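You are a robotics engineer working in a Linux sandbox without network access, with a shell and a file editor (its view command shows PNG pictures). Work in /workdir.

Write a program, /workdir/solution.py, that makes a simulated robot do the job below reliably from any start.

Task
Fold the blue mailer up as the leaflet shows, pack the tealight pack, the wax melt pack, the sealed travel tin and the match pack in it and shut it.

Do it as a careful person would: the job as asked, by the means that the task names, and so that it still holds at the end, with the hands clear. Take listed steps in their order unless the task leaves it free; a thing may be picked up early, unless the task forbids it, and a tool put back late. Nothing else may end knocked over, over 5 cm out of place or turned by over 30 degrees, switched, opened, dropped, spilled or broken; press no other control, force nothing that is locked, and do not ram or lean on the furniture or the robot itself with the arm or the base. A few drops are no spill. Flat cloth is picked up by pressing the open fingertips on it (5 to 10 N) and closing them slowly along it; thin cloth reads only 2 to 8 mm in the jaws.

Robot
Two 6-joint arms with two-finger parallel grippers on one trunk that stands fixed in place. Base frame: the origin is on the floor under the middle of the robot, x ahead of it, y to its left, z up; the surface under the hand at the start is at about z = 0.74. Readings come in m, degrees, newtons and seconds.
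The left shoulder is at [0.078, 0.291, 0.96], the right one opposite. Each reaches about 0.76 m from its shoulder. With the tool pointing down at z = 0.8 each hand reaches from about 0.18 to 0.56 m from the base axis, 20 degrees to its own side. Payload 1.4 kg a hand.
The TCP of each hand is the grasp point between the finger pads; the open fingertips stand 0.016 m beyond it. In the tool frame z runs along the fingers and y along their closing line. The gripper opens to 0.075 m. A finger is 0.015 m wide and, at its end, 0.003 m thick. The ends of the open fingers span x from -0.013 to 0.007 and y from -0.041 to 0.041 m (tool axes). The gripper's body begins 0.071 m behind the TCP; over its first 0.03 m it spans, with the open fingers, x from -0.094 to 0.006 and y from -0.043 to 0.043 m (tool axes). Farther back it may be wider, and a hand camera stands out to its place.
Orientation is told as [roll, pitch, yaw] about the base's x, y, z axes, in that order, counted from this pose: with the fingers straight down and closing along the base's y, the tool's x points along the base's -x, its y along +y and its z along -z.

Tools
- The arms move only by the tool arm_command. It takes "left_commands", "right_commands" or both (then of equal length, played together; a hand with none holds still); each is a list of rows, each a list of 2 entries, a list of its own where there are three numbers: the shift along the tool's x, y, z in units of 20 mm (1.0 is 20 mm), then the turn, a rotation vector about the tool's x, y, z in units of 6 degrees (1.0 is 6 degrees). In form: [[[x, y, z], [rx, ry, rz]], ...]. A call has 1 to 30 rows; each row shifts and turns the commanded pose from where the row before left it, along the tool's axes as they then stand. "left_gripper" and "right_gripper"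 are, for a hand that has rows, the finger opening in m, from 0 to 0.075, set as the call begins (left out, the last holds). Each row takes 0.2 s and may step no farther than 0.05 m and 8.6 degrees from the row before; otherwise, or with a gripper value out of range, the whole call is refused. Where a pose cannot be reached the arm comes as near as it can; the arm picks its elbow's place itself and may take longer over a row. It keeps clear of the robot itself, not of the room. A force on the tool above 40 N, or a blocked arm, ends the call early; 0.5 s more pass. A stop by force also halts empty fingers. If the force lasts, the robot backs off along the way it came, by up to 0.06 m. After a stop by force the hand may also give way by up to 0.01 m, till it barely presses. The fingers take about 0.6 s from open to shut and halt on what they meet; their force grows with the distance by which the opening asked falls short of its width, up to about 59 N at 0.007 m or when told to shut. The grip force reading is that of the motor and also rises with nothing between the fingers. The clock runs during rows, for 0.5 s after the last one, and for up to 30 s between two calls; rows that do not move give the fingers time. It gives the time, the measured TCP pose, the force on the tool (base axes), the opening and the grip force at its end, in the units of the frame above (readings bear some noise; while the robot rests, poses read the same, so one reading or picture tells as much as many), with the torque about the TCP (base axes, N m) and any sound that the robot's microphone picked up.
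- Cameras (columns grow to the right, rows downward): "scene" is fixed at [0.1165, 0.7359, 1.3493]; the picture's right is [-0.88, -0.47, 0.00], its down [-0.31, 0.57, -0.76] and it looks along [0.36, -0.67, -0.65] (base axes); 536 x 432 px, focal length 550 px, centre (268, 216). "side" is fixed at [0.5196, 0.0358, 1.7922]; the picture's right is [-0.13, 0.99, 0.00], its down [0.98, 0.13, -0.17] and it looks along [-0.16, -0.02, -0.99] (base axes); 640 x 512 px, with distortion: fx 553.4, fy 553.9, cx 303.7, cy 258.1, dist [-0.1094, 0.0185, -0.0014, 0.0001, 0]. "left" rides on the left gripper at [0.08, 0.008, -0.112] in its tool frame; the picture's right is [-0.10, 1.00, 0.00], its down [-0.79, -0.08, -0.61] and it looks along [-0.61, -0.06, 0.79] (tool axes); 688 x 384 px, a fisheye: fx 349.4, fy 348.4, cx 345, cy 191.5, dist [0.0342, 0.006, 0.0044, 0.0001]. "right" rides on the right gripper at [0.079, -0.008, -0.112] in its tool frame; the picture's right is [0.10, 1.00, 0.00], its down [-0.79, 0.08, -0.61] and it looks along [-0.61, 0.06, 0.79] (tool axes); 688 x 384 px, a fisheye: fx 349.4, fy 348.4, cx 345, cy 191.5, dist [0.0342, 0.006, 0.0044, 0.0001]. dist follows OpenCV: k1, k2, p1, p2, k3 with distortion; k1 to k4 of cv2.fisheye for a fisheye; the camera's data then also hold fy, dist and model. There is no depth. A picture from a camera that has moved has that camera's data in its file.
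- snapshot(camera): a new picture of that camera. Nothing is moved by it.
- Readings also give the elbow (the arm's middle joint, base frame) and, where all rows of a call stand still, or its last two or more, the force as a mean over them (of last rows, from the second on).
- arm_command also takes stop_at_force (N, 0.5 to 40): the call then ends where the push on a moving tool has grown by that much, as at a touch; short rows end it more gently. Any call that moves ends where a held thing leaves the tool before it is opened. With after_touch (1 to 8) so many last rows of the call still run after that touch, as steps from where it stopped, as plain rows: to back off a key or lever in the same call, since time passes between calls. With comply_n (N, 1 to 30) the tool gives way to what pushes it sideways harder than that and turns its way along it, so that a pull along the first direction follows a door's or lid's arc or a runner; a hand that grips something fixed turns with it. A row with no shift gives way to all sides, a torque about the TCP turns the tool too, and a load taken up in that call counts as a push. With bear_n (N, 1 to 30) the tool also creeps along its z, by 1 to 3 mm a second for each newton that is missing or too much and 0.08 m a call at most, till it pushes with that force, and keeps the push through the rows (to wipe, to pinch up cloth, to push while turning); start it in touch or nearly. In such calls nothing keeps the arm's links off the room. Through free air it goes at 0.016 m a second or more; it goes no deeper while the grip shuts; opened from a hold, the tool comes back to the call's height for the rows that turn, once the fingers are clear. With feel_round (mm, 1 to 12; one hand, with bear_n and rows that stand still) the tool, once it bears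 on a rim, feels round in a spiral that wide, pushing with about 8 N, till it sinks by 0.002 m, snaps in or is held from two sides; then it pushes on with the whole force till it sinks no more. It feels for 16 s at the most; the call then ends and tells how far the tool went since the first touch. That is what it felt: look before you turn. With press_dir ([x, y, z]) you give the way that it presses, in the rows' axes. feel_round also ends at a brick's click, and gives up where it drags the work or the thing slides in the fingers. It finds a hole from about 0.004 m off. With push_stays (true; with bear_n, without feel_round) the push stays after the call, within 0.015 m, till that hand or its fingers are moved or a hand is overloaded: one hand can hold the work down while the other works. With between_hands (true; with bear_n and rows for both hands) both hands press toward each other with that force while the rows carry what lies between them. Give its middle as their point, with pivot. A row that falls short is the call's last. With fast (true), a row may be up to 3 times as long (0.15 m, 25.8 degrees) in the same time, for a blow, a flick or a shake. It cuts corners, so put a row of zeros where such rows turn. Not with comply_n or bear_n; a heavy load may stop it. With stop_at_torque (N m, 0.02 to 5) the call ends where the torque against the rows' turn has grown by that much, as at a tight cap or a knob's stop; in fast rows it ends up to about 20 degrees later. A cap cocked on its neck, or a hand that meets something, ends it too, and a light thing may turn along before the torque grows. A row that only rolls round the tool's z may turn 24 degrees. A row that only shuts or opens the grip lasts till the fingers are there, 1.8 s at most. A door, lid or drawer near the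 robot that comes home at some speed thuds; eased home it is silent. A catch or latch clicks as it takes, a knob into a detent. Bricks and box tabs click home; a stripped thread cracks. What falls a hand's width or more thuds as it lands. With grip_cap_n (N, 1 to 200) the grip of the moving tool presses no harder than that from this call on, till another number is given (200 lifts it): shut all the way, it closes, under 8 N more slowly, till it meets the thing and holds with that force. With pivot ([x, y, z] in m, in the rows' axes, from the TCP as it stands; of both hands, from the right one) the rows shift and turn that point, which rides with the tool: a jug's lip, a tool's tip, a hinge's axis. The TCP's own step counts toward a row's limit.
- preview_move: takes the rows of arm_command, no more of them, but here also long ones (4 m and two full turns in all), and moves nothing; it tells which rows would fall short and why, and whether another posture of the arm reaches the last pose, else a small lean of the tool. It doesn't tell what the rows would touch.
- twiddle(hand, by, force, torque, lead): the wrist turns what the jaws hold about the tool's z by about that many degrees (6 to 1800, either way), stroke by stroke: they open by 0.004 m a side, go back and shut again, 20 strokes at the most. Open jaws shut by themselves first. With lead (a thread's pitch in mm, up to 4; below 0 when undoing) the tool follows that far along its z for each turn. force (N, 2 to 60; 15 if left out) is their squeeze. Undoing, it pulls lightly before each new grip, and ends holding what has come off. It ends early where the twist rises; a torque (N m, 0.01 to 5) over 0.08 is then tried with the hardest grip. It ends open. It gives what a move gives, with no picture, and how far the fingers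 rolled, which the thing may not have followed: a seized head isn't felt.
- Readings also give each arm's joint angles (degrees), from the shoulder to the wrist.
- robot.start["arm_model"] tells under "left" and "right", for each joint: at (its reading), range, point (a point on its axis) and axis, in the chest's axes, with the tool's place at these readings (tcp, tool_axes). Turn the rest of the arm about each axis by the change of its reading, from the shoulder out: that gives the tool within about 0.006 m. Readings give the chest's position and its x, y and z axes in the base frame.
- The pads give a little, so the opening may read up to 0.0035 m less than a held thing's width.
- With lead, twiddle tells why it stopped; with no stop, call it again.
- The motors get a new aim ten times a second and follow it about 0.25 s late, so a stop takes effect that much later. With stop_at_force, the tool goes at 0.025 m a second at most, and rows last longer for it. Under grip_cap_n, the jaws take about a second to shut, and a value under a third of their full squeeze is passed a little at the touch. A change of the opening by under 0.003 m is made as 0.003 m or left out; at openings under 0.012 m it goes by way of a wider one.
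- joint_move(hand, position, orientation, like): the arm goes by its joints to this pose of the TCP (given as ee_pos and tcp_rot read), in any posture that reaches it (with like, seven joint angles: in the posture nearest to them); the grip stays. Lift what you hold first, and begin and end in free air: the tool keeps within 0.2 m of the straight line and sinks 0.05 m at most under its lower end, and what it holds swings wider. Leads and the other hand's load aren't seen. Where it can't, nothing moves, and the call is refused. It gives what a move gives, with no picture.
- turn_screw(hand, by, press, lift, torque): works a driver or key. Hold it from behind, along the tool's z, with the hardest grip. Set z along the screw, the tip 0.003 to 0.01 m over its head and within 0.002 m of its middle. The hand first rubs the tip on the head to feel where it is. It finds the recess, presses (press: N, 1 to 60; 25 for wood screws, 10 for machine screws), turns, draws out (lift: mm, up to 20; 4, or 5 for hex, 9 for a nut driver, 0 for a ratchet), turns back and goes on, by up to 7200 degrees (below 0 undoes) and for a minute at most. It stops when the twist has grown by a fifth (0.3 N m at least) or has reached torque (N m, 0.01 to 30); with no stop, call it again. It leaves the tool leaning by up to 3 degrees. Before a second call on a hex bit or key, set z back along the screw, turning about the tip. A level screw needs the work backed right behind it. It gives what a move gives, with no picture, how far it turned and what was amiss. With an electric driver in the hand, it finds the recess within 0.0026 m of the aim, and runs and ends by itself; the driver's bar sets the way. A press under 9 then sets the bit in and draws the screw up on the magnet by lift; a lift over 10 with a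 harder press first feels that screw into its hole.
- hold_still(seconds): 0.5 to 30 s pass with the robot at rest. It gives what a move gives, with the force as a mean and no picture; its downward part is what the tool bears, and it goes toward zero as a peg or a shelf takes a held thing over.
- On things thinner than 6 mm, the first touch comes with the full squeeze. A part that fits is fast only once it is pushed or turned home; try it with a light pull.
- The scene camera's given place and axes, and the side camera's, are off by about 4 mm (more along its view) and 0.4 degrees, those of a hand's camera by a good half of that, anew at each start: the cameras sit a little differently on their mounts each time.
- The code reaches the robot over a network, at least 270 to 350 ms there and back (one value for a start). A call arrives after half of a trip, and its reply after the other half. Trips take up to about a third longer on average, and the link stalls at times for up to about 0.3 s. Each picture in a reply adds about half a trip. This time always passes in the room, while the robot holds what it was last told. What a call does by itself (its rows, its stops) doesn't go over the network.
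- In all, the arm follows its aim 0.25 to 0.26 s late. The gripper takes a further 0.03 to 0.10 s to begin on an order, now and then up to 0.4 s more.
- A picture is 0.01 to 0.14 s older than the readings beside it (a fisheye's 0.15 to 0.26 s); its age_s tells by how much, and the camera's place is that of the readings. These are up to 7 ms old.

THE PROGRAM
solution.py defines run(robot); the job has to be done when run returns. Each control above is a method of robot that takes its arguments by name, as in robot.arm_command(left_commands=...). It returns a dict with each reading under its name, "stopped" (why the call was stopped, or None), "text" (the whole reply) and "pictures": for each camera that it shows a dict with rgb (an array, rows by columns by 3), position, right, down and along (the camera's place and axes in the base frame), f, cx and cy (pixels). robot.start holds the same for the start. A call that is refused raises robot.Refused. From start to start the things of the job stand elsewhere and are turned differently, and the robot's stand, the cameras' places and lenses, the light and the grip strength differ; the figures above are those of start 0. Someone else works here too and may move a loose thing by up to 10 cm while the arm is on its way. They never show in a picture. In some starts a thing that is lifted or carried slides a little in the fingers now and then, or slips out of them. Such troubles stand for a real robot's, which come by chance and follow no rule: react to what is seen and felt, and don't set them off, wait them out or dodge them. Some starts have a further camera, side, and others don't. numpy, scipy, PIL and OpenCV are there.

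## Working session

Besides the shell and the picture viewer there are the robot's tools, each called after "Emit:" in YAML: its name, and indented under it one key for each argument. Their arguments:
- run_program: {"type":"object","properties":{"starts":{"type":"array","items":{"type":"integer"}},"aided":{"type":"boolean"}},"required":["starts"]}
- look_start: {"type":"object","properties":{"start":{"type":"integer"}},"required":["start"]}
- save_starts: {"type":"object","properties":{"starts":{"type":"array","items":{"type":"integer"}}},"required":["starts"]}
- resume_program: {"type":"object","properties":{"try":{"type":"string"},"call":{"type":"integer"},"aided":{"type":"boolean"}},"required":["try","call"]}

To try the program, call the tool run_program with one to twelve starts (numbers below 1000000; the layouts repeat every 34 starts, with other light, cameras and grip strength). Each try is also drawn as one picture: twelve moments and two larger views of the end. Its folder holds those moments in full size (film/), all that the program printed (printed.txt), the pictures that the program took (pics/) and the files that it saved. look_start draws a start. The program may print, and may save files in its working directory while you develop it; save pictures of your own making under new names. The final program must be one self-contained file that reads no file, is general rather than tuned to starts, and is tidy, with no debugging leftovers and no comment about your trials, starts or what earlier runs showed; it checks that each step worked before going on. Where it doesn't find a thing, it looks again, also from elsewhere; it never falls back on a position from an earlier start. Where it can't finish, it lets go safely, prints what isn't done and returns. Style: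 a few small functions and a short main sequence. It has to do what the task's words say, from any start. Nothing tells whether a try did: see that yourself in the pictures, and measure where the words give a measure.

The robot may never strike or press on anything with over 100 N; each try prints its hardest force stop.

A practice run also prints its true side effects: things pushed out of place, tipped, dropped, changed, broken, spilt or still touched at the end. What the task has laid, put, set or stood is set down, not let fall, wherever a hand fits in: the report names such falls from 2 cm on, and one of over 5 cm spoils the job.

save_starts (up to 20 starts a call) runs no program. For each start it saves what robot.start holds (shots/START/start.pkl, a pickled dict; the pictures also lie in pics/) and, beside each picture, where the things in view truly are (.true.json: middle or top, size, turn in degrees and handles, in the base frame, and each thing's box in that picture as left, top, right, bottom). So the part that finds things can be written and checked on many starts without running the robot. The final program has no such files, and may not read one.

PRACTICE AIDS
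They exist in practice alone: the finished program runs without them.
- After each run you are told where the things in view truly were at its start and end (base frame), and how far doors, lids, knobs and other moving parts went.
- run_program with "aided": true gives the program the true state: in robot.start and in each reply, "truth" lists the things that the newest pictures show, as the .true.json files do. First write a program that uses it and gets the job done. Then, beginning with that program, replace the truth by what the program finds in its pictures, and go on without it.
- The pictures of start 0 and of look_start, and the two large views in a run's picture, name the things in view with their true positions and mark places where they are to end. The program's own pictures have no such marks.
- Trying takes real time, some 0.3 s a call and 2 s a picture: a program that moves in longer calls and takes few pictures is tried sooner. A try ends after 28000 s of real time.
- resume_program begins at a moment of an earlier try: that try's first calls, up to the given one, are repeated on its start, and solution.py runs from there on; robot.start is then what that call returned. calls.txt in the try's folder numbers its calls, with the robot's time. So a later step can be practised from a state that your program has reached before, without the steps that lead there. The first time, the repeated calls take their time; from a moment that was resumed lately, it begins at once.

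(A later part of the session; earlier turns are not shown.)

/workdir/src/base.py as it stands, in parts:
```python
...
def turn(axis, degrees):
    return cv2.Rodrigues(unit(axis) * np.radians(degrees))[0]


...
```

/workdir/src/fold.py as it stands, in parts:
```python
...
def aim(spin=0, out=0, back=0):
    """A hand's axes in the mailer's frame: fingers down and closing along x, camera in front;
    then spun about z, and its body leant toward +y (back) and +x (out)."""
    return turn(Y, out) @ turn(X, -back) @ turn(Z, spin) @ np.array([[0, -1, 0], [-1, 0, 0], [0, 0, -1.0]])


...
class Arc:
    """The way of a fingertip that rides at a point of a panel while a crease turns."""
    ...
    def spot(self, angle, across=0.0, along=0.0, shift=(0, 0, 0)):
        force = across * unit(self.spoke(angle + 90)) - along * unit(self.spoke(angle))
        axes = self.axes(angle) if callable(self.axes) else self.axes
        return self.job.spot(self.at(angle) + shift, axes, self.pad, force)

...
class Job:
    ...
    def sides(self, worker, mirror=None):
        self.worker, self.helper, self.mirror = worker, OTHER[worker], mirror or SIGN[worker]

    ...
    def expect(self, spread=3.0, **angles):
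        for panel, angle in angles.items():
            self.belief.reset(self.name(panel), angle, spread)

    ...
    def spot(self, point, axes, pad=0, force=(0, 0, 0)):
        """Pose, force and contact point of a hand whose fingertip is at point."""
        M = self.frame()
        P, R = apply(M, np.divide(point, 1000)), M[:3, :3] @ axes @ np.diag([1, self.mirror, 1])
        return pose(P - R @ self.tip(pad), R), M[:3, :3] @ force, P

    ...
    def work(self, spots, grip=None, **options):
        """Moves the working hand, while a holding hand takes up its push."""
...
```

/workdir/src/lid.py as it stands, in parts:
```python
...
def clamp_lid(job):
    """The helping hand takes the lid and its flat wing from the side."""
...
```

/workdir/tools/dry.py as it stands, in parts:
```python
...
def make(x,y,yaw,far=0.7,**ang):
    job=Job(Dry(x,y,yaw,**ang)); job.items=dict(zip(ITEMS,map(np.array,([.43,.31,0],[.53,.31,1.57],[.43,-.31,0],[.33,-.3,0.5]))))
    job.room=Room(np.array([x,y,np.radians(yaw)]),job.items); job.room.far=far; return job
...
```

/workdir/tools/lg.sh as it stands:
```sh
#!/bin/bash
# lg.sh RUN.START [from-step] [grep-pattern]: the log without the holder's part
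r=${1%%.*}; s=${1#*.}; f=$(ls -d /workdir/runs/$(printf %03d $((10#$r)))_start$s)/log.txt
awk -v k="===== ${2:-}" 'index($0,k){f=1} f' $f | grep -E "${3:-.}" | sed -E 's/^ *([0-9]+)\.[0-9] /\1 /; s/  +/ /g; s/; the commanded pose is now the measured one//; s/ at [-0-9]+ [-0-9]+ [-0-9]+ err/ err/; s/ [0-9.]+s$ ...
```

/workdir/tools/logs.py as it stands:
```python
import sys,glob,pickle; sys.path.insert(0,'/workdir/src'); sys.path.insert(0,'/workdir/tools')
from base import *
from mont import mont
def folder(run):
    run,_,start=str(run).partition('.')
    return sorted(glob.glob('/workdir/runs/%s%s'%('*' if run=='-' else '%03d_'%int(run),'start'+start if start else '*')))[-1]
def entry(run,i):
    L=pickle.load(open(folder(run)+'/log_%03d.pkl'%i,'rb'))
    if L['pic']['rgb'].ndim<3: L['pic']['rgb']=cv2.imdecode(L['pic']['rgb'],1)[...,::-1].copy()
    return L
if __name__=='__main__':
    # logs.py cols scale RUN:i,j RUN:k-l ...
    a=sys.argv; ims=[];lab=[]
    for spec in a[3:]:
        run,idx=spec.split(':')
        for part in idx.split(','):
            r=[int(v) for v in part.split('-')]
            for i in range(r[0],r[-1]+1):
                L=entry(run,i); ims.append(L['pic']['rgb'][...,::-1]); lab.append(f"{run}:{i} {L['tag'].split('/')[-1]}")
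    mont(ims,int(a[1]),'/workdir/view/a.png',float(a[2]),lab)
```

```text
truly, at the end (base frame, m): blue votive cup middle [0.39, -0.51, 0.766], turned -90.0 degrees; blue mailer left wall top middle [0.408, 0.098, 0.8], turned to 80.9 degrees (shut 90.0, open 0.0); blue mailer right wall top middle [0.394, -0.082, 0.8], turned to 80.7 degrees (shut 90.0, open 0.0); blue mailer left outer wall middle [0.409, 0.101, 0.771], turned to 89.6 degrees (shut 90.0, open 0.0); blue mailer right outer wall middle [0.394, -0.086, 0.771], turned to 89.6 degrees (shut 90.0, open 0.0); blue mailer left inner wall middle [0.408, 0.094, 0.772], turned to 98.3 degrees (shut 90.0, open 0.0); blue mailer left lid wing middle [0.408, 0.089, 0.776], turned to 91.3 degrees (shut 90.0, open 0.0); blue mailer right inner wall middle [0.394, -0.079, 0.772], turned to 98.5 degrees (shut 90.0, open 0.0); blue mailer right lid wing middle [0.395, -0.074, 0.776], turned to 91.3 degrees (shut 90.0, open 0.0); white votive cup middle [0.49, -0.51, 0.766], turned -90.0 degrees; green votive cup middle [0.39, -0.61, 0.766], turned -90.0 degrees; blue mailer front wall middle [0.342, 0.012, 0.77], turned to 89.2 degrees (shut 90.0, open 0.0); blue mailer tuck flap middle [0.345, 0.012, 0.769], turned to 88.5 degrees (shut 90.0, open 0.0); blue mailer lid middle [0.402, 0.008, 0.797], turned to 91.1 degrees (shut 90.0, open 0.0); red votive cup middle [0.49, -0.61, 0.766], turned -90.0 degrees; blue mailer back wall middle [0.459, 0.003, 0.771], turned to 91.2 degrees (shut 90.0, open 0.0)
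truly, parts that move: blue mailer right outer wall turns from 90 (shut) to 0 (open) degrees: -0 at the start, -0 to 90.6 on the way, 89.6 at the end; blue mailer right wall top turns from 90 (shut) to 0 (open) degrees: 0 at the start, 0 to 98.6 on the way, 80.7 at the end; blue mailer right inner wall turns from 90 (shut) to 0 (open) degrees: 0 at the start, 0 to 111.6 on the way, 98.5 at the end; blue mailer right back ear turns from 90 (shut) to 0 (open) degrees: 0 at the start, -34.6 to 169.8 on the way, 89.5 at the end; blue mailer left front ear turns from 90 (shut) to 0 (open) degrees: -0 at the start, -27.9 to 165.7 on the way, 89.5 at the end; blue mailer right front ear turns from 90 (shut) to 0 (open) degrees: -0 at the start, -27.9 to 166.1 on the way, 89.5 at the end; blue mailer left inner wall turns from 90 (shut) to 0 (open) degrees: 0 at the start, 0 to 106.2 on the way, 98.3 at the end; blue mailer left wall top turns from 90 (shut) to 0 (open) degrees: 0 at the start, 0 to 98.8 on the way, 80.9 at the end
retry at 789 c443: the tuck does not fold
END 971.8

start 11: the program ran to its end; ended at 1002 s after 574 calls; force stops 0; side effects: none; picture: runs/068_start11/film.png
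truly, at the start (base frame, m): blue mailer middle [0.422, -0.116, 0.741], turned -1.0 degrees; tealight pack middle [0.351, 0.283, 0.749], turned 172.0 degrees; blue mailer inside top [0.422, -0.112, 0.743], turned -1.0 degrees; wax melt pack middle [0.283, 0.164, 0.749], turned -119.0 degrees; sealed travel tin middle [0.34, -0.34, 0.75], turned 129.0 degrees; match pack middle [0.246, -0.329, 0.748], turned 150.0 degrees; blue mailer left lid wing middle [0.321, 0.06, 0.741], turned to 0.0 degrees (shut 90.0, open 0.0); blue mailer left back ear middle [0.307, -0.028, 0.741], turned to 0.0 degrees (shut 90.0, open 0.0); blue mailer left front ear middle [0.305, -0.202, 0.741], turned to -0.0 degrees (shut 90.0, open 0.0); blue mailer front wall middle [0.421, -0.204, 0.741], turned to 0.0 degrees (shut 90.0, open 0.0); blue mailer left outer wall middle [0.3, -0.115, 0.741], turned to -0.0 degrees (shut 90.0, open 0.0); blue mailer left wall top middle [0.267, -0.115, 0.741], turned to 0.0 degrees (shut 90.0, open 0.0); blue mailer lid middle [0.424, 0.058, 0.741], turned to -0.0 degrees (shut 90.0, open 0.0); blue mailer left inner wall middle [0.236, -0.114, 0.741], turned to 0.0 degrees (shut 90.0, open 0.0); blue mailer back wall middle [0.423, -0.028, 0.741], turned to -0.0 degrees (shut 90.0, open 0.0); blue mailer tuck flap middle [0.425, 0.141, 0.741], turned to -0.0 degrees (shut 90.0, open 0.0)
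truly, at the end (base frame, m): blue mailer middle [0.401, -0.02, 0.742], turned -89.0 degrees; tealight pack middle [0.434, 0.012, 0.753], turned 93.0 degrees; blue mailer inside top [0.405, -0.02, 0.743], turned -89.0 degrees; wax melt pack middle [0.379, 0.015, 0.752], turned -88.0 degrees; sealed travel tin middle [0.425, -0.063, 0.754], turned -167.0 degrees; match pack middle [0.377, -0.062, 0.751], turned -84.0 degrees; blue mailer right lid wing middle [0.402, -0.102, 0.815], turned to 90.2 degrees (shut 90.0, open 0.0); blue mailer right wall top middle [0.403, -0.11, 0.8], turned to 80.6 degrees (shut 90.0, open 0.0); blue mailer left lid wing middle [0.412, 0.084, 0.836], turned to -11.6 degrees (shut 90.0, open 0.0); blue votive cup middle [0.34, -0.56, 0.766], turned -90.0 degrees; blue mailer right outer wall middle [0.403, -0.113, 0.771], turned to 89.6 degrees (shut 90.0, open 0.0); blue mailer right inner wall middle [0.403, -0.106, 0.772], turned to 98.6 degrees (shut 90.0, open 0.0); blue mailer left wall top middle [0.399, 0.071, 0.799], turned to 94.9 degrees (shut 90.0, open 0.0); blue mailer tuck flap middle [0.354, -0.021, 0.887], turned to -26.5 degrees (shut 90.0, open 0.0); blue mailer left outer wall middle [0.399, 0.074, 0.771], turned to 89.6 degrees (shut 90.0, open 0.0); white votive cup middle [0.44, -0.56, 0.766], turned -90.0 degrees
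truly, parts that move: blue mailer left lid wing turns from 90 (shut) to 0 (open) degrees: 0 at the start, -25.6 to 6 on the way, -11.6 at the end; blue mailer left back ear turns from 90 (shut) to 0 (open) degrees: 0 at the start, -38.5 to 170.6 on the way, 89.5 at the end; blue mailer left front ear turns from 90 (shut) to 0 (open) degrees: -0 at the start, -28.1 to 166 on the way, 89.5 at the end; blue mailer front wall turns from 90 (shut) to 0 (open) degrees: 0 at the start, 0 to 147.2 on the way, 90 at the end; blue mailer left outer wall turns from 90 (shut) to 0 (open) degrees: -0 at the start, -1.2 to 90.6 on the way, 89.6 at the end; blue mailer left wall top turns from 90 (shut) to 0 (open) degrees: 0 at the start, -0.1 to 98.9 on the way, 94.9 at the end; blue mailer lid turns from 90 (shut) to 0 (open) degrees: -0 at the start, -12.8 to 91.1 on the way, 55.5 at the end; blue mailer left inner wall turns from 90 (shut) to 0 (open) degrees: 0 at the start, 0 to 110.9 on the way, 85 at the end
retry at 282 c161: a hand could not get to its place
END 996.5

start 26: the program ran to its end; ended at 959 s after 544 calls; force stops 0; side effects: none; picture: runs/068_start26/film.png
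truly, at the start (base frame, m): blue mailer middle [0.469, -0.128, 0.741], turned -142.0 degrees; tealight pack middle [0.427, 0.141, 0.749], turned -77.0 degrees; blue mailer inside top [0.471, -0.131, 0.743], turned -142.0 degrees; wax melt pack middle [0.62, 0.143, 0.749], turned -128.0 degrees; sealed travel tin middle [0.395, -0.505, 0.75], turned -86.0 degrees; match pack middle [0.541, -0.435, 0.748], turned -177.0 degrees; blue mailer right inner wall middle [0.321, -0.242, 0.741], turned to 0.0 degrees (shut 90.0, open 0.0); blue mailer right back ear middle [0.43, -0.267, 0.741], turned to 0.0 degrees (shut 90.0, open 0.0); blue mailer right wall top middle [0.346, -0.223, 0.741], turned to 0.0 degrees (shut 90.0, open 0.0); blue mailer right outer wall middle [0.372, -0.203, 0.741], turned to -0.0 degrees (shut 90.0, open 0.0); blue mailer right lid wing middle [0.494, -0.33, 0.741], turned to 0.0 degrees (shut 90.0, open 0.0); blue mailer right front ear middle [0.324, -0.13, 0.741], turned to -0.0 degrees (shut 90.0, open 0.0); blue mailer back wall middle [0.523, -0.198, 0.741], turned to -0.0 degrees (shut 90.0, open 0.0); blue mailer lid middle [0.575, -0.266, 0.741], turned to -0.0 degrees (shut 90.0, open 0.0); blue mailer tuck flap middle [0.626, -0.332, 0.741], turned to -0.0 degrees (shut 90.0, open 0.0); blue mailer front wall middle [0.415, -0.059, 0.741], turned to 0.0 degrees (shut 90.0, open 0.0)
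truly, at the end (base frame, m): blue mailer right wall top middle [0.395, -0.089, 0.8], turned to 80.8 degrees (shut 90.0, open 0.0); blue mailer left wall top middle [0.395, 0.092, 0.8], turned to 79.7 degrees (shut 90.0, open 0.0); blue mailer right outer wall middle [0.395, -0.092, 0.771], turned to 89.6 degrees (shut 90.0, open 0.0); blue mailer right inner wall middle [0.395, -0.085, 0.772], turned to 98.4 degrees (shut 90.0, open 0.0); blue mailer left outer wall middle [0.395, 0.095, 0.771], turned to 89.6 degrees (shut 90.0, open 0.0); blue mailer right lid wing middle [0.395, -0.08, 0.776], turned to 91.5 degrees (shut 90.0, open 0.0); blue mailer left inner wall middle [0.395, 0.088, 0.772], turned to 99.4 degrees (shut 90.0, open 0.0); blue votive cup middle [0.44, -0.61, 0.766], turned -90.0 degrees; blue mailer front wall middle [0.336, 0.002, 0.77], turned to 89.1 degrees (shut 90.0, open 0.0); blue mailer lid middle [0.395, 0.001, 0.797], turned to 91.0 degrees (shut 90.0, open 0.0); blue mailer back wall middle [0.453, 0.001, 0.771], turned to 91.3 degrees (shut 90.0, open 0.0); white votive cup middle [0.54, -0.61, 0.766], turned -90.0 degrees; green votive cup middle [0.44, -0.71, 0.766], turned -90.0 degrees
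truly, parts that move: blue mailer right inner wall turns from 90 (shut) to 0 (open) degrees: 0 at the start, 0 to 111.1 on the way, 98.4 at the end; blue mailer right back ear turns from 90 (shut) to 0 (open) degrees: 0 at the start, -52.8 to 172 on the way, 89.5 at the end; blue mailer right wall top turns from 90 (shut) to 0 (open) degrees: 0 at the start, 0 to 98.9 on the way, 80.8 at the end; blue mailer right outer wall turns from 90 (shut) to 0 (open) degrees: -0 at the start, -0 to 90.6 on the way, 89.6 at the end; blue mailer right lid wing turns from 90 (shut) to 0 (open) degrees: 0 at the start, 0 to 172 on the way, 91.5 at the end; blue mailer right front ear turns from 90 (shut) to 0 (open) degrees: -0 at the start, -28.1 to 166.8 on the way, 89.5 at the end; blue mailer back wall turns from 90 (shut) to 0 (open) degrees: -0 at the start, -0 to 153.2 on the way, 91.3 at the end; blue mailer lid turns from 90 (shut) to 0 (open) degrees: -0 at the start, -18.5 to 91 on the way, 91 at the end
END 954.9

start 3: the program ran to its end; ended at 990 s after 575 calls; force stops 0; side effects: none; picture: runs/068_start3/film.png
truly, at the start (base frame, m): blue mailer middle [0.454, -0.006, 0.741], turned -91.0 degrees; tealight pack middle [0.342, 0.173, 0.749], turned 23.0 degrees; blue mailer inside top [0.458, -0.006, 0.743], turned -91.0 degrees; wax melt pack middle [0.633, 0.259, 0.749], turned -49.0 degrees; sealed travel tin middle [0.413, -0.314, 0.75], turned -1.0 degrees; match pack middle [0.582, -0.28, 0.748], turned 88.0 degrees; blue mailer left front ear middle [0.369, 0.111, 0.741], turned to -0.0 degrees (shut 90.0, open 0.0); blue mailer front wall middle [0.367, -0.005, 0.741], turned to 0.0 degrees (shut 90.0, open 0.0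); blue mailer left outer wall middle [0.456, 0.117, 0.741], turned to -0.0 degrees (shut 90.0, open 0.0); blue mailer left wall top middle [0.457, 0.149, 0.741], turned to 0.0 degrees (shut 90.0, open 0.0); blue mailer left inner wall middle [0.457, 0.181, 0.741], turned to 0.0 degrees (shut 90.0, open 0.0); blue mailer left back ear middle [0.543, 0.109, 0.741], turned to 0.0 degrees (shut 90.0, open 0.0); blue mailer right front ear middle [0.366, -0.121, 0.741], turned to -0.0 degrees (shut 90.0, open 0.0); blue votive cup middle [0.44, -0.56, 0.766], turned -90.0 degrees; blue mailer back wall middle [0.543, -0.007, 0.741], turned to -0.0 degrees (shut 90.0, open 0.0); blue mailer right outer wall middle [0.453, -0.128, 0.741], turned to -0.0 degrees (shut 90.0, open 0.0)
truly, at the end (base frame, m): blue mailer left wall top middle [0.403, 0.094, 0.8], turned to 80.5 degrees (shut 90.0, open 0.0); blue mailer right wall top middle [0.395, -0.087, 0.8], turned to 82.3 degrees (shut 90.0, open 0.0); blue mailer left outer wall middle [0.403, 0.097, 0.771], turned to 89.6 degrees (shut 90.0, open 0.0); blue mailer left inner wall middle [0.403, 0.09, 0.772], turned to 98.7 degrees (shut 90.0, open 0.0); blue mailer right outer wall middle [0.395, -0.09, 0.771], turned to 89.6 degrees (shut 90.0, open 0.0); blue mailer right inner wall middle [0.396, -0.083, 0.772], turned to 96.9 degrees (shut 90.0, open 0.0); blue mailer right lid wing middle [0.396, -0.078, 0.776], turned to 92.2 degrees (shut 90.0, open 0.0); blue votive cup middle [0.44, -0.56, 0.766], turned -90.0 degrees; blue mailer front wall middle [0.34, 0.006, 0.77], turned to 89.1 degrees (shut 90.0, open 0.0); blue mailer tuck flap middle [0.343, 0.006, 0.769], turned to 88.6 degrees (shut 90.0, open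 0.0); blue mailer lid middle [0.399, 0.004, 0.797], turned to 91.0 degrees (shut 90.0, open 0.0); white votive cup middle [0.54, -0.56, 0.766], turned -90.0 degrees; blue mailer back wall middle [0.457, 0.001, 0.771], turned to 91.3 degrees (shut 90.0, open 0.0); green votive cup middle [0.44, -0.66, 0.766], turned -90.0 degrees
truly, parts that move: blue mailer left front ear turns from 90 (shut) to 0 (open) degrees: -0 at the start, -24.1 to 166.7 on the way, 89.5 at the end; blue mailer front wall turns from 90 (shut) to 0 (open) degrees: 0 at the start, 0 to 145.4 on the way, 89.1 at the end; blue mailer left outer wall turns from 90 (shut) to 0 (open) degrees: -0 at the start, -0 to 90.6 on the way, 89.6 at the end; blue mailer left wall top turns from 90 (shut) to 0 (open) degrees: 0 at the start, 0 to 99 on the way, 80.5 at the end; blue mailer left inner wall turns from 90 (shut) to 0 (open) degrees: 0 at the start, 0 to 107.2 on the way, 98.7 at the end; blue mailer left back ear turns from 90 (shut) to 0 (open) degrees: 0 at the start, -43.9 to 172 on the way, 89.5 at the end; blue mailer right front ear turns from 90 (shut) to 0 (open) degrees: -0 at the start, -24.1 to 166.2 on the way, 90.1 at the end; blue mailer back wall turns from 90 (shut) to 0 (open) degrees: -0 at the start, -0 to 150.7 on the way, 91.3 at the end
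retry at 804 c454: the tuck does not fold
END 986.0

start 15: the program ran to its end; ended at 744 s after 414 calls; force stops 0; side effects: none; picture: runs/068_start15/film.png
truly, at the start (base frame, m): blue mailer middle [0.332, 0.031, 0.741], turned -70.0 degrees; tealight pack middle [0.26, 0.362, 0.749], turned -40.0 degrees; blue mailer inside top [0.335, 0.033, 0.743], turned -70.0 degrees; wax melt pack middle [0.499, 0.404, 0.749], turned -24.0 degrees; sealed travel tin middle [0.223, -0.194, 0.75], turned 177.0 degrees; match pack middle [0.513, -0.137, 0.748], turned 132.0 degrees; blue mailer front wall middle [0.249, 0.002, 0.741], turned to 0.0 degrees (shut 90.0, open 0.0); blue mailer right front ear middle [0.289, -0.107, 0.741], turned to -0.0 degrees (shut 90.0, open 0.0); blue mailer right outer wall middle [0.373, -0.084, 0.741], turned to -0.0 degrees (shut 90.0, open 0.0); blue mailer right wall top middle [0.384, -0.115, 0.741], turned to 0.0 degrees (shut 90.0, open 0.0); blue mailer left front ear middle [0.211, 0.111, 0.741], turned to -0.0 degrees (shut 90.0, open 0.0); blue mailer right inner wall middle [0.395, -0.144, 0.741], turned to 0.0 degrees (shut 90.0, open 0.0); blue mailer back wall middle [0.415, 0.061, 0.741], turned to -0.0 degrees (shut 90.0, open 0.0); blue mailer right back ear middle [0.452, -0.049, 0.741], turned to 0.0 degrees (shut 90.0, open 0.0); blue mailer left outer wall middle [0.29, 0.147, 0.741], turned to -0.0 degrees (shut 90.0, open 0.0); blue mailer left inner wall middle [0.269, 0.207, 0.741], turned to 0.0 degrees (shut 90.0, open 0.0)
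truly, at the end (base frame, m): blue mailer middle [0.396, -0.001, 0.741], turned -89.0 degrees; tealight pack middle [0.426, 0.032, 0.752], turned -90.0 degrees; blue mailer inside top [0.4, -0.001, 0.743], turned -89.0 degrees; wax melt pack middle [0.375, 0.029, 0.752], turned -90.0 degrees; sealed travel tin middle [0.223, -0.194, 0.75], turned 177.0 degrees; match pack middle [0.428, -0.305, 0.748], turned 180.0 degrees; blue votive cup middle [0.29, -0.46, 0.766], turned -90.0 degrees; white votive cup middle [0.39, -0.46, 0.766], turned -90.0 degrees; green votive cup middle [0.29, -0.56, 0.766], turned -90.0 degrees; blue mailer left lid wing middle [0.457, 0.104, 0.858], turned to 1.3 degrees (shut 90.0, open 0.0); blue mailer left wall top middle [0.394, 0.089, 0.8], turned to 80.4 degrees (shut 90.0, open 0.0); blue mailer right wall top middle [0.398, -0.091, 0.8], turned to 79.9 degrees (shut 90.0, open 0.0); blue mailer right lid wing middle [0.461, -0.103, 0.858], turned to 0.0 degrees (shut 90.0, open 0.0); blue mailer left outer wall middle [0.394, 0.092, 0.771], turned to 89.6 degrees (shut 90.0, open 0.0); blue mailer right outer wall middle [0.398, -0.094, 0.771], turned to 89.6 degrees (shut 90.0, open 0.0); red votive cup middle [0.39, -0.56, 0.766], turned -90.0 degrees
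truly, parts that move: blue mailer front wall turns from 90 (shut) to 0 (open) degrees: 0 at the start, 0 to 147.3 on the way, 90 at the end; blue mailer right front ear turns from 90 (shut) to 0 (open) degrees: -0 at the start, -28.8 to 166.9 on the way, 89.5 at the end; blue mailer right outer wall turns from 90 (shut) to 0 (open) degrees: -0 at the start, -0 to 90.6 on the way, 89.6 at the end; blue mailer right wall top turns from 90 (shut) to 0 (open) degrees: 0 at the start, 0 to 99 on the way, 79.9 at the end; blue mailer left front ear turns from 90 (shut) to 0 (open) degrees: -0 at the start, -28.8 to 166.4 on the way, 89.5 at the end; blue mailer right inner wall turns from 90 (shut) to 0 (open) degrees: 0 at the start, 0 to 111 on the way, 99.3 at the end; blue mailer back wall turns from 90 (shut) to 0 (open) degrees: -0 at the start, -0 to 149.7 on the way, 89.3 at the end; blue mailer right back ear turns from 90 (shut) to 0 (open) degrees: 0 at the start, -40.1 to 172 on the way, 89.5 at the end
retry at 656 c355: a hand could not get to its place
retry at 680 c371: a hand could not get to its place
retry at 704 c387: a hand could not get to its place
retry at 728 c403: a hand could not get to its place
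FAILED in pack_items at 742.5 a hand could not get to its place

start 17: the program ran to its end; ended at 755 s after 412 calls; force stops 0; side effects: none; picture: runs/068_start17/film.png
truly, at the start (base frame, m): blue mailer middle [0.467, 0.113, 0.741], turned 143.0 degrees; tealight pack middle [0.328, 0.418, 0.749], turned -115.0 degrees; blue mailer inside top [0.465, 0.11, 0.743], turned 143.0 degrees; wax melt pack middle [0.485, 0.424, 0.749], turned -109.0 degrees; sealed travel tin middle [0.529, -0.127, 0.75], turned 118.0 degrees; match pack middle [0.51, -0.228, 0.748], turned -20.0 degrees; blue mailer right wall top middle [0.343, 0.206, 0.741], turned to 0.0 degrees (shut 90.0, open 0.0); blue mailer right inner wall middle [0.317, 0.225, 0.741], turned to 0.0 degrees (shut 90.0, open 0.0); blue mailer right outer wall middle [0.369, 0.186, 0.741], turned to -0.0 degrees (shut 90.0, open 0.0); blue mailer right front ear middle [0.426, 0.252, 0.741], turned to -0.0 degrees (shut 90.0, open 0.0); blue votive cup middle [0.39, -0.41, 0.766], turned -90.0 degrees; blue mailer right back ear middle [0.322, 0.113, 0.741], turned to 0.0 degrees (shut 90.0, open 0.0); green votive cup middle [0.39, -0.51, 0.766], turned -90.0 degrees; blue mailer front wall middle [0.519, 0.184, 0.741], turned to 0.0 degrees (shut 90.0, open 0.0); white votive cup middle [0.49, -0.41, 0.766], turned -90.0 degrees; blue mailer back wall middle [0.415, 0.042, 0.741], turned to -0.0 degrees (shut 90.0, open 0.0)
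truly, at the end (base frame, m): blue mailer middle [0.447, -0.084, 0.741], turned -109.0 degrees; tealight pack middle [0.328, 0.418, 0.749], turned -115.0 degrees; blue mailer inside top [0.451, -0.085, 0.743], turned -109.0 degrees; wax melt pack middle [0.485, 0.424, 0.749], turned -109.0 degrees; sealed travel tin middle [0.524, -0.303, 0.75], turned 120.0 degrees; match pack middle [0.426, -0.301, 0.748], turned -1.0 degrees; blue votive cup middle [0.39, -0.41, 0.766], turned -90.0 degrees; blue mailer right lid wing middle [0.461, -0.199, 0.857], turned to 1.3 degrees (shut 90.0, open 0.0); blue mailer right wall top middle [0.417, -0.169, 0.8], turned to 80.7 degrees (shut 90.0, open 0.0); blue mailer right outer wall middle [0.416, -0.172, 0.771], turned to 89.6 degrees (shut 90.0, open 0.0); blue mailer right inner wall middle [0.419, -0.166, 0.772], turned to 98.5 degrees (shut 90.0, open 0.0); green votive cup middle [0.39, -0.51, 0.766], turned -90.0 degrees; white votive cup middle [0.49, -0.41, 0.766], turned -90.0 degrees; blue mailer tuck flap middle [0.484, -0.097, 0.938], turned to -0.1 degrees (shut 90.0, open 0.0); blue mailer lid middle [0.496, -0.101, 0.856], turned to 10.0 degrees (shut 90.0, open 0.0); red votive cup middle [0.49, -0.51, 0.766], turned -90.0 degrees
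truly, parts that move: blue mailer right wall top turns from 90 (shut) to 0 (open) degrees: 0 at the start, 0 to 98.8 on the way, 80.7 at the end; blue mailer right inner wall turns from 90 (shut) to 0 (open) degrees: 0 at the start, 0 to 111.4 on the way, 98.5 at the end; blue mailer right outer wall turns from 90 (shut) to 0 (open) degrees: -0 at the start, -0 to 90.6 on the way, 89.6 at the end; blue mailer right front ear turns from 90 (shut) to 0 (open) degrees: -0 at the start, -24.5 to 166.6 on the way, 89.5 at the end; blue mailer right back ear turns from 90 (shut) to 0 (open) degrees: 0 at the start, -22.7 to 168.3 on the way, 89.5 at the end; blue mailer front wall turns from 90 (shut) to 0 (open) degrees: 0 at the start, 0 to 145.6 on the way, 90.7 at the end; blue mailer back wall turns from 90 (shut) to 0 (open) degrees: -0 at the start, -0 to 144.5 on the way, 88.6 at the end; blue mailer tuck flap turns from 90 (shut) to 0 (open) degrees: -0 at the start, -0.1 to 1.4 on the way, -0.1 at the end
retry at 77 c48: a hand could not get to its place
retry at 558 c302: a side flap does not roll over
retry at 615 c334: a side flap does not roll over
retry at 672 c366: a side flap does not roll over
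retry at 730 c398: a side flap does not roll over
FAILED in fold_sides at 752.8 a side flap does not roll over

start 19: the program ran to its end; ended at 980 s after 569 calls; force stops 0; side effects: none; picture: runs/068_start19/film.png
truly, at the start (base frame, m): blue mailer middle [0.397, 0.087, 0.741], turned -106.0 degrees; tealight pack middle [0.344, 0.455, 0.749], turned -151.0 degrees; blue mailer inside top [0.401, 0.086, 0.743], turned -106.0 degrees; wax melt pack middle [0.518, 0.357, 0.749], turned -31.0 degrees; sealed travel tin middle [0.404, -0.272, 0.75], turned -46.0 degrees; match pack middle [0.581, -0.243, 0.748], turned -83.0 degrees; blue mailer right inner wall middle [0.346, -0.093, 0.741], turned to 0.0 degrees (shut 90.0, open 0.0); blue mailer right wall top middle [0.355, -0.062, 0.741], turned to 0.0 degrees (shut 90.0, open 0.0); blue mailer right outer wall middle [0.364, -0.031, 0.741], turned to -0.0 degrees (shut 90.0, open 0.0); blue mailer right front ear middle [0.282, -0.001, 0.741], turned to -0.0 degrees (shut 90.0, open 0.0); blue mailer right back ear middle [0.449, -0.048, 0.741], turned to 0.0 degrees (shut 90.0, open 0.0); blue mailer left front ear middle [0.346, 0.222, 0.741], turned to -0.0 degrees (shut 90.0, open 0.0); blue mailer front wall middle [0.313, 0.111, 0.741], turned to 0.0 degrees (shut 90.0, open 0.0); blue mailer right lid wing middle [0.538, -0.06, 0.741], turned to 0.0 degrees (shut 90.0, open 0.0); blue mailer back wall middle [0.482, 0.063, 0.741], turned to -0.0 degrees (shut 90.0, open 0.0); blue mailer left outer wall middle [0.431, 0.205, 0.741], turned to -0.0 degrees (shut 90.0, open 0.0)
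truly, at the end (base frame, m): blue mailer middle [0.403, -0.002, 0.741], turned -89.0 degrees; tealight pack middle [0.429, 0.022, 0.752], turned 87.0 degrees; blue mailer inside top [0.407, -0.002, 0.743], turned -89.0 degrees; wax melt pack middle [0.385, 0.026, 0.752], turned -94.0 degrees; sealed travel tin middle [0.429, -0.046, 0.753], turned 2.0 degrees; match pack middle [0.509, -0.273, 0.748], turned -112.0 degrees; blue votive cup middle [0.39, -0.41, 0.766], turned -90.0 degrees; green votive cup middle [0.39, -0.51, 0.766], turned -90.0 degrees; white votive cup middle [0.49, -0.41, 0.766], turned -90.0 degrees; blue mailer right wall top middle [0.405, -0.092, 0.8], turned to 80.1 degrees (shut 90.0, open 0.0); blue mailer right lid wing middle [0.466, -0.104, 0.858], turned to 1.2 degrees (shut 90.0, open 0.0); blue mailer left wall top middle [0.402, 0.088, 0.8], turned to 80.0 degrees (shut 90.0, open 0.0); blue mailer left lid wing middle [0.463, 0.102, 0.858], turned to 0.0 degrees (shut 90.0, open 0.0); blue mailer right outer wall middle [0.405, -0.095, 0.771], turned to 89.6 degrees (shut 90.0, open 0.0); blue mailer left outer wall middle [0.402, 0.091, 0.771], turned to 89.6 degrees (shut 90.0, open 0.0); blue mailer right inner wall middle [0.405, -0.088, 0.772], turned to 99.1 degrees (shut 90.0, open 0.0)
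truly, parts that move: blue mailer right inner wall turns from 90 (shut) to 0 (open) degrees: 0 at the start, 0 to 111.3 on the way, 99.1 at the end; blue mailer right wall top turns from 90 (shut) to 0 (open) degrees: 0 at the start, 0 to 98.9 on the way, 80.1 at the end; blue mailer right outer wall turns from 90 (shut) to 0 (open) degrees: -0 at the start, -0 to 90.6 on the way, 89.6 at the end; blue mailer right front ear turns from 90 (shut) to 0 (open) degrees: -0 at the start, -28.4 to 165.4 on the way, 89.5 at the end; blue mailer right back ear turns from 90 (shut) to 0 (open) degrees: 0 at the start, -36.4 to 172 on the way, 89.5 at the end; blue mailer left front ear turns from 90 (shut) to 0 (open) degrees: -0 at the start, -28.4 to 166.2 on the way, 89.5 at the end; blue mailer front wall turns from 90 (shut) to 0 (open) degrees: 0 at the start, 0 to 147.3 on the way, 90 at the end; blue mailer right lid wing turns from 90 (shut) to 0 (open) degrees: 0 at the start, 0 to 3.4 on the way, 1.2 at the end
retry at 725 c400: the match pack does not come into view under the hand
retry at 877 c493: the match pack does not come into view under the hand
retry at 924 c527: the match pack does not come into view under the hand
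retry at 972 c561: the match pack does not come into view under the hand
FAILED in pack_items at 977.9 the match pack does not come into view under the hand
```

```bash
cd /workdir; for s in 8 7; do W=175 tools/lg.sh 068.$s fold_flaps 'LOOK|!!|take_tuck|let_tuck' | head -14; done
```

```text
744 c413 #128 LOOK hover n265 ag0.97 err 4 0 -1 lid=2(-2)
756 c422 #131 LOOK face_robot n266 ag0.97 err 4 1 -0
760 c426 #134 LOOK clamp_lid n298 ag0.91 err 5 0 -1 lid=2(-2)
771 c433 #137 LOOK get_behind n318 ag0.90 err 4 1 -1
794 c450 #140 LOOK release n274 ag0.79 err 5 2 -2 tuck=59(33)
799 c454 #143 LOOK get_behind n327 ag0.97 err 5 2 -0 tuck=57(33)
820 c469 #146 LOOK release n281 ag0.95 err 4 1 0 tuck=57(33) wingR=90(92)
825 c470 take_tuck | R -35 1 212 e -5 1 -1 F 1.4 2.5 -1.2 w36.4
827 c471 take_tuck | R 12 40 177 e -3 -6 -7 F 2.9 4.1 -2.0 w36.2
829 c472 take_tuck | R 13 42 180 e -2 -4 -4 F 1.5 2.2 -1.2 w0.0
831 c473 take_tuck | L 67 55 89 e 1 -2 -3 F -0.3 1.0 0.2 w61.9
833 c474 take_tuck | L 144 56 122 e -3 -1 1 F 0.6 -0.1 0.2 w61.9
835 c475 bear | R -12 18 117 e -27 -28 -67 F 0.9 0.8 -1.1 w0.0
836 c479 #149 LOOK get_behind n390 ag0.94 err 4 2 -1 tuck=56(30)
728 c405 #124 LOOK hover n315 ag0.98 err -8 5 1
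741 c414 #127 LOOK face_robot n321 ag0.97 err -9 5 0
745 c418 #130 LOOK clamp_lid n380 ag0.92 err -8 5 -0
756 c425 #133 LOOK get_behind n272 ag0.95 err -9 4 -0
778 c441 #136 LOOK release n48 ag0.82 err -8 4 -0 lid=1(-0) tuck=61(36)
783 c445 #139 LOOK get_behind n440 ag0.98 err -9 4 0 tuck=61(36)
804 c460 #142 LOOK release n427 ag0.95 err -9 5 1 tuck=61(36) wingR=89(92)
810 c461 take_tuck | R -38 -3 213 e -8 -0 4 F 5.7 10.2 -3.7 w36.0
812 c462 take_tuck | R 7 42 179 e -8 -2 -4 F 3.4 6.3 -2.1 w35.9
813 c463 take_tuck | R 9 44 183 e -6 0 0 F 2.3 4.2 -1.7 w0.0
815 c464 take_tuck | L 69 60 91 e 0 0 -1 F -0.1 -0.0 0.4 w62.2
817 c465 take_tuck | L 147 59 121 e -2 -1 0 F 0.3 0.0 0.3 w62.2
820 c466 bear | R -14 16 115 e -29 -28 -68 F 1.8 3.3 -2.5 w0.0
821 c470 #145 LOOK get_behind n350 ag0.94 err -9 6 0 tuck=60(27)
```

```bash
cd /workdir; sw(){ awk '/===== fold_flaps/{p=1} /LOOK release|WITHDRAW/{if(p)exit} p' runs/$1/log.txt | grep -B1 "felt tuck" | grep -v "^--" | sed -e 's/^.*| R/R/' -e 's/^.*felt tuck//' -e 's/w6[0-9.]*//' | paste - - | head -${2:-14}; }; for s in 068_start8 068_start9 068_start26 066_start13; do echo $s; sw $s; done; grep -h "LOOK release" runs/068*/log.txt | cut -c1-120 | grep -c .; python3 tools/ang.py 068 'release' tuck | cut -c1-120;  python3 tools/ang.py 066 'release' tuck | cut -c1-60
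```

```text
068_start8
R 38 88 205 e 6 -6 -10 F -0.6 -4.0 -0.1 	 1>12.6 T4.0
R 38 86 206 e 6 1 -8 F -0.0 -3.4 -1.2 	 16>16.8 T3.6
R 37 83 207 e 6 8 -4 F -0.3 -3.2 -2.5 	 31>21.5 T3.8
R 39 80 207 e 7 11 -1 F -0.8 -3.9 -4.2 	 41>26.8 T5.2
R 39 77 205 e 7 10 -0 F -1.2 -4.6 -6.0 	 47>33.8 T7.0
R 38 64 190 e 6 -0 -13 F -0.3 -4.5 -5.2 	 54>71.7 T6.5
R 46 41 155 e 14 -18 -39 F 0.5 0.0 0.4 	 69>115.2 T-0.4
R 36 63 180 e 4 7 -5 F -0.2 0.1 0.6 	 84>92.2 T-0.6
R 33 64 180 e 1 9 4 F -0.4 0.1 0.2 	 99>93.4 T-0.2
R 33 65 177 e 1 9 8 F -0.5 -0.1 -0.9 	 110>101.5 T0.9
R 35 65 169 e 3 9 1 F 0.1 0.3 -0.7 	 110>115.3 T0.8
068_start9
R 35 84 208 e 3 -8 -7 F 1.0 -5.5 -0.2 	 1>15.4 T5.4
R 35 80 208 e 3 -2 -6 F 0.4 -5.6 -1.1 	 16>22.9 T5.6
R 35 79 208 e 4 5 -3 F 0.7 -5.7 -3.0 	 31>26.1 T6.4
R 35 75 208 e 3 9 2 F 0.0 -4.9 -5.4 	 46>32.7 T6.9
R 34 61 195 e 2 -2 -8 F 1.2 -4.9 -5.2 	 53>64.7 T6.9
R 36 52 180 e 4 -5 -15 F 1.3 -2.2 -3.8 	 68>91.2 T3.9
R 34 53 178 e 2 -1 -8 F 0.8 0.1 -2.4 	 83>94.9 T2.4
R 31 64 182 e -1 10 6 F 1.2 -0.4 -2.5 	 98>90.4 T2.5
R 29 73 185 e -2 18 16 F 0.4 -0.2 -4.4 	 110>85.0 T4.4
R 30 73 184 e -2 19 13 F 0.8 0.6 -7.0 	 105>85.8 T6.9
R 33 77 183 e 1 23 12 F 0.3 1.2 -9.1 	 106>92.8 T9.1
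R 33 79 183 e 1 24 15 F -0.7 2.9 -11.1 	 110>90.6 T10.9
R 33 81 184 e 1 26 15 F -0.6 4.0 -13.3 	 110>88.8 T12.9
R 32 84 185 e 0 28 15 F -0.1 4.3 -15.0 	 109>82.1 T13.8
068_start26
R 30 92 204 e -1 -6 -11 F 0.4 -3.3 0.9 	 1>12.8 T3.1
R 30 92 206 e -1 3 -9 F 0.8 -2.5 -0.1 	 16>13.9 T2.5
R 31 88 206 e -1 8 -5 F 1.0 -3.1 -1.3 	 31>20.9 T3.3
R 31 82 204 e -1 8 -4 F 0.8 -3.3 -2.7 	 41>33.0 T4.2
R 31 80 205 e -1 12 2 F 0.2 -3.3 -5.0 	 53>36.3 T5.4
R 32 78 204 e -0 11 2 F -0.0 -3.9 -6.9 	 56>40.7 T7.2
R 32 70 194 e -0 4 -5 F 0.4 -3.7 -7.7 	 61>64.6 T8.5
R 39 48 160 e 7 -13 -31 F 0.8 0.1 -4.0 	 76>112.7 T3.8
R 42 44 154 e 10 -15 -28 F -1.1 3.7 -0.8 	 91>117.5 T2.1
R 39 47 159 e 7 -13 -13 F -2.3 4.7 -0.8 	 106>114.2 T2.3
R 39 48 157 e 8 -13 -12 F -2.2 4.5 -1.0 	 110>116.7 T2.6
R 32 55 186 e 0 -18 -22 F 0.6 -0.0 -0.4 	 43>80.3 T0.4
R 32 73 193 e -0 7 -8 F 0.9 0.3 0.9 	 58>63.3 T-0.9
R 31 74 192 e -1 12 -0 F 0.8 -0.0 0.6 	 73>65.0 T-0.5
066_start13
R 32 86 212 e 0 -6 -5 F 0.3 -3.8 0.7 	 0>9.2 T3.7
R 32 85 213 e 0 3 -3 F -0.1 -3.0 -0.2 	 15>11.1 T3.0
R 32 81 214 e 0 9 1 F 0.4 -4.4 -1.8 	 30>17.2 T4.7
R 33 73 210 e 1 4 -1 F -0.1 -4.9 -3.0 	 37>32.4 T5.8
R 32 60 196 e -0 -1 -8 F 0.6 -3.6 -3.2 	 52>63.0 T4.6
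R 31 58 192 e -0 3 -3 F 0.1 -1.7 -3.7 	 67>69.8 T4.1
R 33 54 183 e 1 2 -3 F 0.1 -0.4 -4.2 	 82>86.6 T4.2
R 32 54 178 e -0 3 3 F -0.9 0.8 -4.5 	 97>94.0 T4.5
R 30 61 175 e -2 8 7 F -1.0 1.6 -5.1 	 110>103.2 T5.4
R 31 62 171 e -1 9 3 F -0.3 1.6 -5.2 	 110>110.9 T5.5
0
start1  [release 36(32)] [release 50(44)]
start11  [release 62(12)] [release 59(?)] [release 58(11)]
start15 
start17 
start19 
start2  [release 52(42)] [release 52(54)]
start26  [release 43(43)] [release 57(56)] [release 58(56)] [release 57(60)]
start3  [release 50(41)] [release 50(51)]
start6  [release 37(37)] [release 52(41)] [release 52(54)]
start7  [release 61(36)] [release 61(36)] [release 58(28)]
start8  [release 59(33)] [release 57(33)] [release 57(30)]
start9  [release 56(48)] [release 56(57)]
start1  [release 57(58)] [release 57(58)] [release 57(57)]
start11  [release 57(59)] [release 57(59)] [release 57(59)]
start12  [release 57(59)] [release 57(59)] [release 56(57)]
start13  [release 51(55)] [release 51(55)] [release 51(53)]
start2 
start26 
start4  [release 54(57)] [release 54(57)] [release 54(57)]
start5  [release 52(54)] [release 51(54)] [release 50(52)]
start6  [release 40(34)] [release 40(34)] [release 40(38)] [
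start7 
start8 
start9 
```

```bash
cd /workdir; W=210 tools/lg.sh 068.8 shut_lid 'LOOK|!!|wedge|PEEK' | head -24; W=175 tools/lg.sh 068.8 fold_flaps 'LOOK|!!' | tail -3; python3 tools/logs.py 4 0.5 068.8:150-152 068.8:159-162 2>&1 | tail -1
```

```text
872 c502 #155 LOOK hover n223 ag0.91 err 3 1 0 lid=0(-3) wingL=104(1)
876 c506 #158 LOOK steady n199 ag0.92 err 4 1 -0 wingL=104(1)
886 c509 wedge lid 1 tuck 125
888 c510 wedge lid 16 tuck 127
889 c511 wedge lid 19 tuck 125
890 c512 wedge lid 20 tuck 127
892 c513 wedge lid 24 tuck 127
893 c514 wedge lid 28 tuck 127
895 c515 wedge lid 34 tuck 126
899 c517 wedge lid 41 tuck 124
900 c518 wedge lid 47 tuck 123
902 c519 wedge lid 53 tuck 124
903 c520 wedge lid 58 tuck 123
904 c521 wedge lid 60 tuck 125
908 c523 wedge lid 72 tuck 65
913 c524 wedge lid 91 tuck 4
922 c530 #162 LOOK shut_lid n390 ag0.88 err 4 2 -0 tuck=83(-15) topL=80(95) innerL=99(85) wingL=90(-11)
922 c533 #165 PEEK end err 4 2 -0 front=92(?) back=89(?) lid=88(?) tuck=83(-15) outerL=90(90) topL=80(95) innerL=99(85) fearL=90(?) bearL=90(?) wingL=90(-11) outerR=90(90) topR=80(81) innerR=99(99) fearR=90(?) 
872 c502 #155 LOOK hover n223 ag0.91 err 3 1 0 lid=0(-3) wingL=104(1)
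876 c506 #158 LOOK steady n199 ag0.92 err 4 1 -0 wingL=104(1)
922 c530 #162 LOOK shut_lid n390 ag0.88 err 4 2 -0 tuck=83(-15) topL=80(95) innerL=99(85) wingL=90(-11)
```

View /workdir/view/a.png

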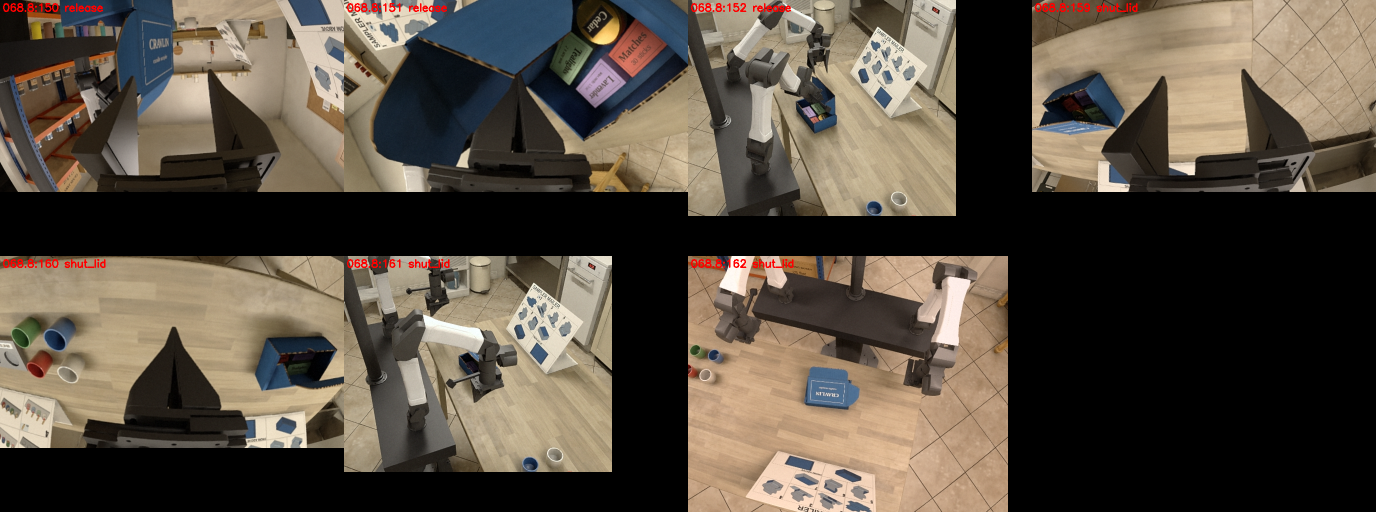

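```bash
cd /workdir; grep -h "fold_wing *|" runs/06[68]*/log.txt | awk '{print $NF, $(NF-14)}' | sort | uniq -c | tr '\n' ';' | cut -c1-600; echo; cat > /tmp/d9.py <<'E'
import sys; sys.path.insert(0,'/workdir/tools')
from dry import *
F=dict(outerL=90,outerR=90,topL=80,topR=80,innerL=99,innerR=99,fearL=90,fearR=90,bearL=90,bearR=90,front=90,back=89)
for out,yaw,r0 in ((40,0,0),(55,0,0),(70,0,0),(55,0,180),(70,0,180),(85,0,180),(55,0,-1)):
  print('out',out,'flip',r0)
  job=make(0.392,0,-90,far=0.61,lid=0,tuck=3,**F); job.latched={'L','R'}; job.sides('R'); job.rig.on=False; clamp_lid(job)
  base=aim(90,out,0)@(turn(Z,r0) if r0>0 else np.eye(3))
  if r0<0: job.sides('L'); job.rig.hands['L'].sp=job.rig.hands['R'].sp=None; job=make(0.392,0,-90,far=0.61,lid=0,tuck=3,**F); job.sides('L'); job.rig.on=False; clamp_lid(job)
  arc=Arc(job,'tuck',(45,262,1.25),lambda a: turn(X,a)@base)
  job.work([arc.spot(0)],grip=2.5); job.rig.on=True
  for a in (0,40,80,112):
    job.expect(tuck=a); job.rig.on=False; job.work([arc.spot(a)]); job.rig.on=True; job.work([arc.spot(a)])
E
python3 /tmp/d9.py | cut -c1-150 | sed -e 's/(@0)//g' -e 's/<module>:1[0-9]//' -e 's/. tuck:f=0//'
```

```text
      3 w0.0 w0.0;      1 w2.0 w5.0;      1 w2.0 w5.1;      2 w2.0 w5.5;      1 w2.0 w6.3;      1 w2.1 w5.1;      1 w2.2 w4.7;      1 w2.2 w5.0;      1 w2.2 w5.1;      1 w2.2 w5.4;      1 w2.2 w5.8;      1 w2.3 w2.6;      1 w2.3 w5.3;      1 w4.6 w0.0;      2 w4.9 w2.2;      2 w4.9 w2.3;      1 w5.0 w2.2;      1 w5.0 w2.3;      2 w5.1 w2.4;      1 w5.2 w2.3;      1 w5.3 w2.2;      1 w5.5 w2.0;      1 w5.5 w2.3;      1 w5.6 w2.2;      1 w5.8 w2.2;      1 w5.9 w2.0;

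out 40 flip 0
 7  L lid:f=0 L wingL:f=0 L wingL:rail=7 
 9  L lid:f=0 L wingL:f=0 L wingL:rail=7 
11  L lid:f=0 L wingL:f=0 L wingL:rail=7 R ik=7 
13  L lid:f=0 L wingL:f=0 L wingL:rail=7 R body=2 R ik=-99 
out 55 flip 0
 7  L lid:f=0 L wingL:f=0 L wingL:rail=7 
 9  L lid:f=0 L wingL:f=0 L wingL:rail=7 
11  L lid:f=0 L wingL:f=0 L wingL:rail=7 R ik=3 
13  L lid:f=0 L wingL:f=0 L wingL:rail=7 R body=23 R ik=-99 
out 70 flip 0
 7  L lid:f=0 L wingL:f=0 L wingL:rail=7 
 9  L lid:f=0 L wingL:f=0 L wingL:rail=7 
11  L lid:f=0 L wingL:f=0 L wingL:rail=7 R ik=2 
13  L lid:f=0 L wingL:f=0 L wingL:rail=7 R ik=-99 
out 55 flip 180
 7  L lid:f=0 L wingL:f=0 L wingL:rail=7 R ik=8 
 9  L lid:f=0 L wingL:f=0 L wingL:rail=7 R ik=13 
11  L lid:f=0 L wingL:f=0 L wingL:rail=7 R ik=8 
13  L lid:f=0 L wingL:f=0 L wingL:rail=7 R ik=-31  R wingR:f=0
out 70 flip 180
 7  L lid:f=0 L wingL:f=0 L wingL:rail=7 R ik=1 R lid:f=7  R wingR:f=9
 9  L lid:f=0 L wingL:f=0 L wingL:rail=7 R ik=10 R lid:f=7  R wingR:f=3
11  L lid:f=0 L wingL:f=0 L wingL:rail=7 R ik=12 R lid:f=6  R wingR:f=0
13  L lid:f=0 L wingL:f=0 L wingL:rail=7 R ik=-18 R lid:f=2  R wingR:f=0 R wingR:rail=9
out 85 flip 180
 7  L lid:f=0 L wingL:f=0 L wingL:rail=7 R ik=-36 R lid:f=0  R wingR:f=0 R wingR:rail=5
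 9  L lid:f=0 L wingL:f=0 L wingL:rail=7 R ik=-6 R lid:f=0  R wingR:f=0 R wingR:rail=5
11  L lid:f=0 L wingL:f=0 L wingL:rail=7 R ik=13 R lid:f=0  R wingR:f=0 R wingR:rail=4
13  L lid:f=0 L wingL:f=0 L wingL:rail=7 R ik=2 R lid:f=0  R wingR:f=0 R wingR:rail=2
out 55 flip -1
 7   R lid:f=0 R wingR:f=0 R wingR:rail=7
 9   R lid:f=0 R wingR:f=0 R wingR:rail=7
11  L ik=3  R lid:f=0 R wingR:f=0 R wingR:rail=7
13  L body=23 L ik=-99  R lid:f=0 R wingR:f=0 R wingR:rail=7
```

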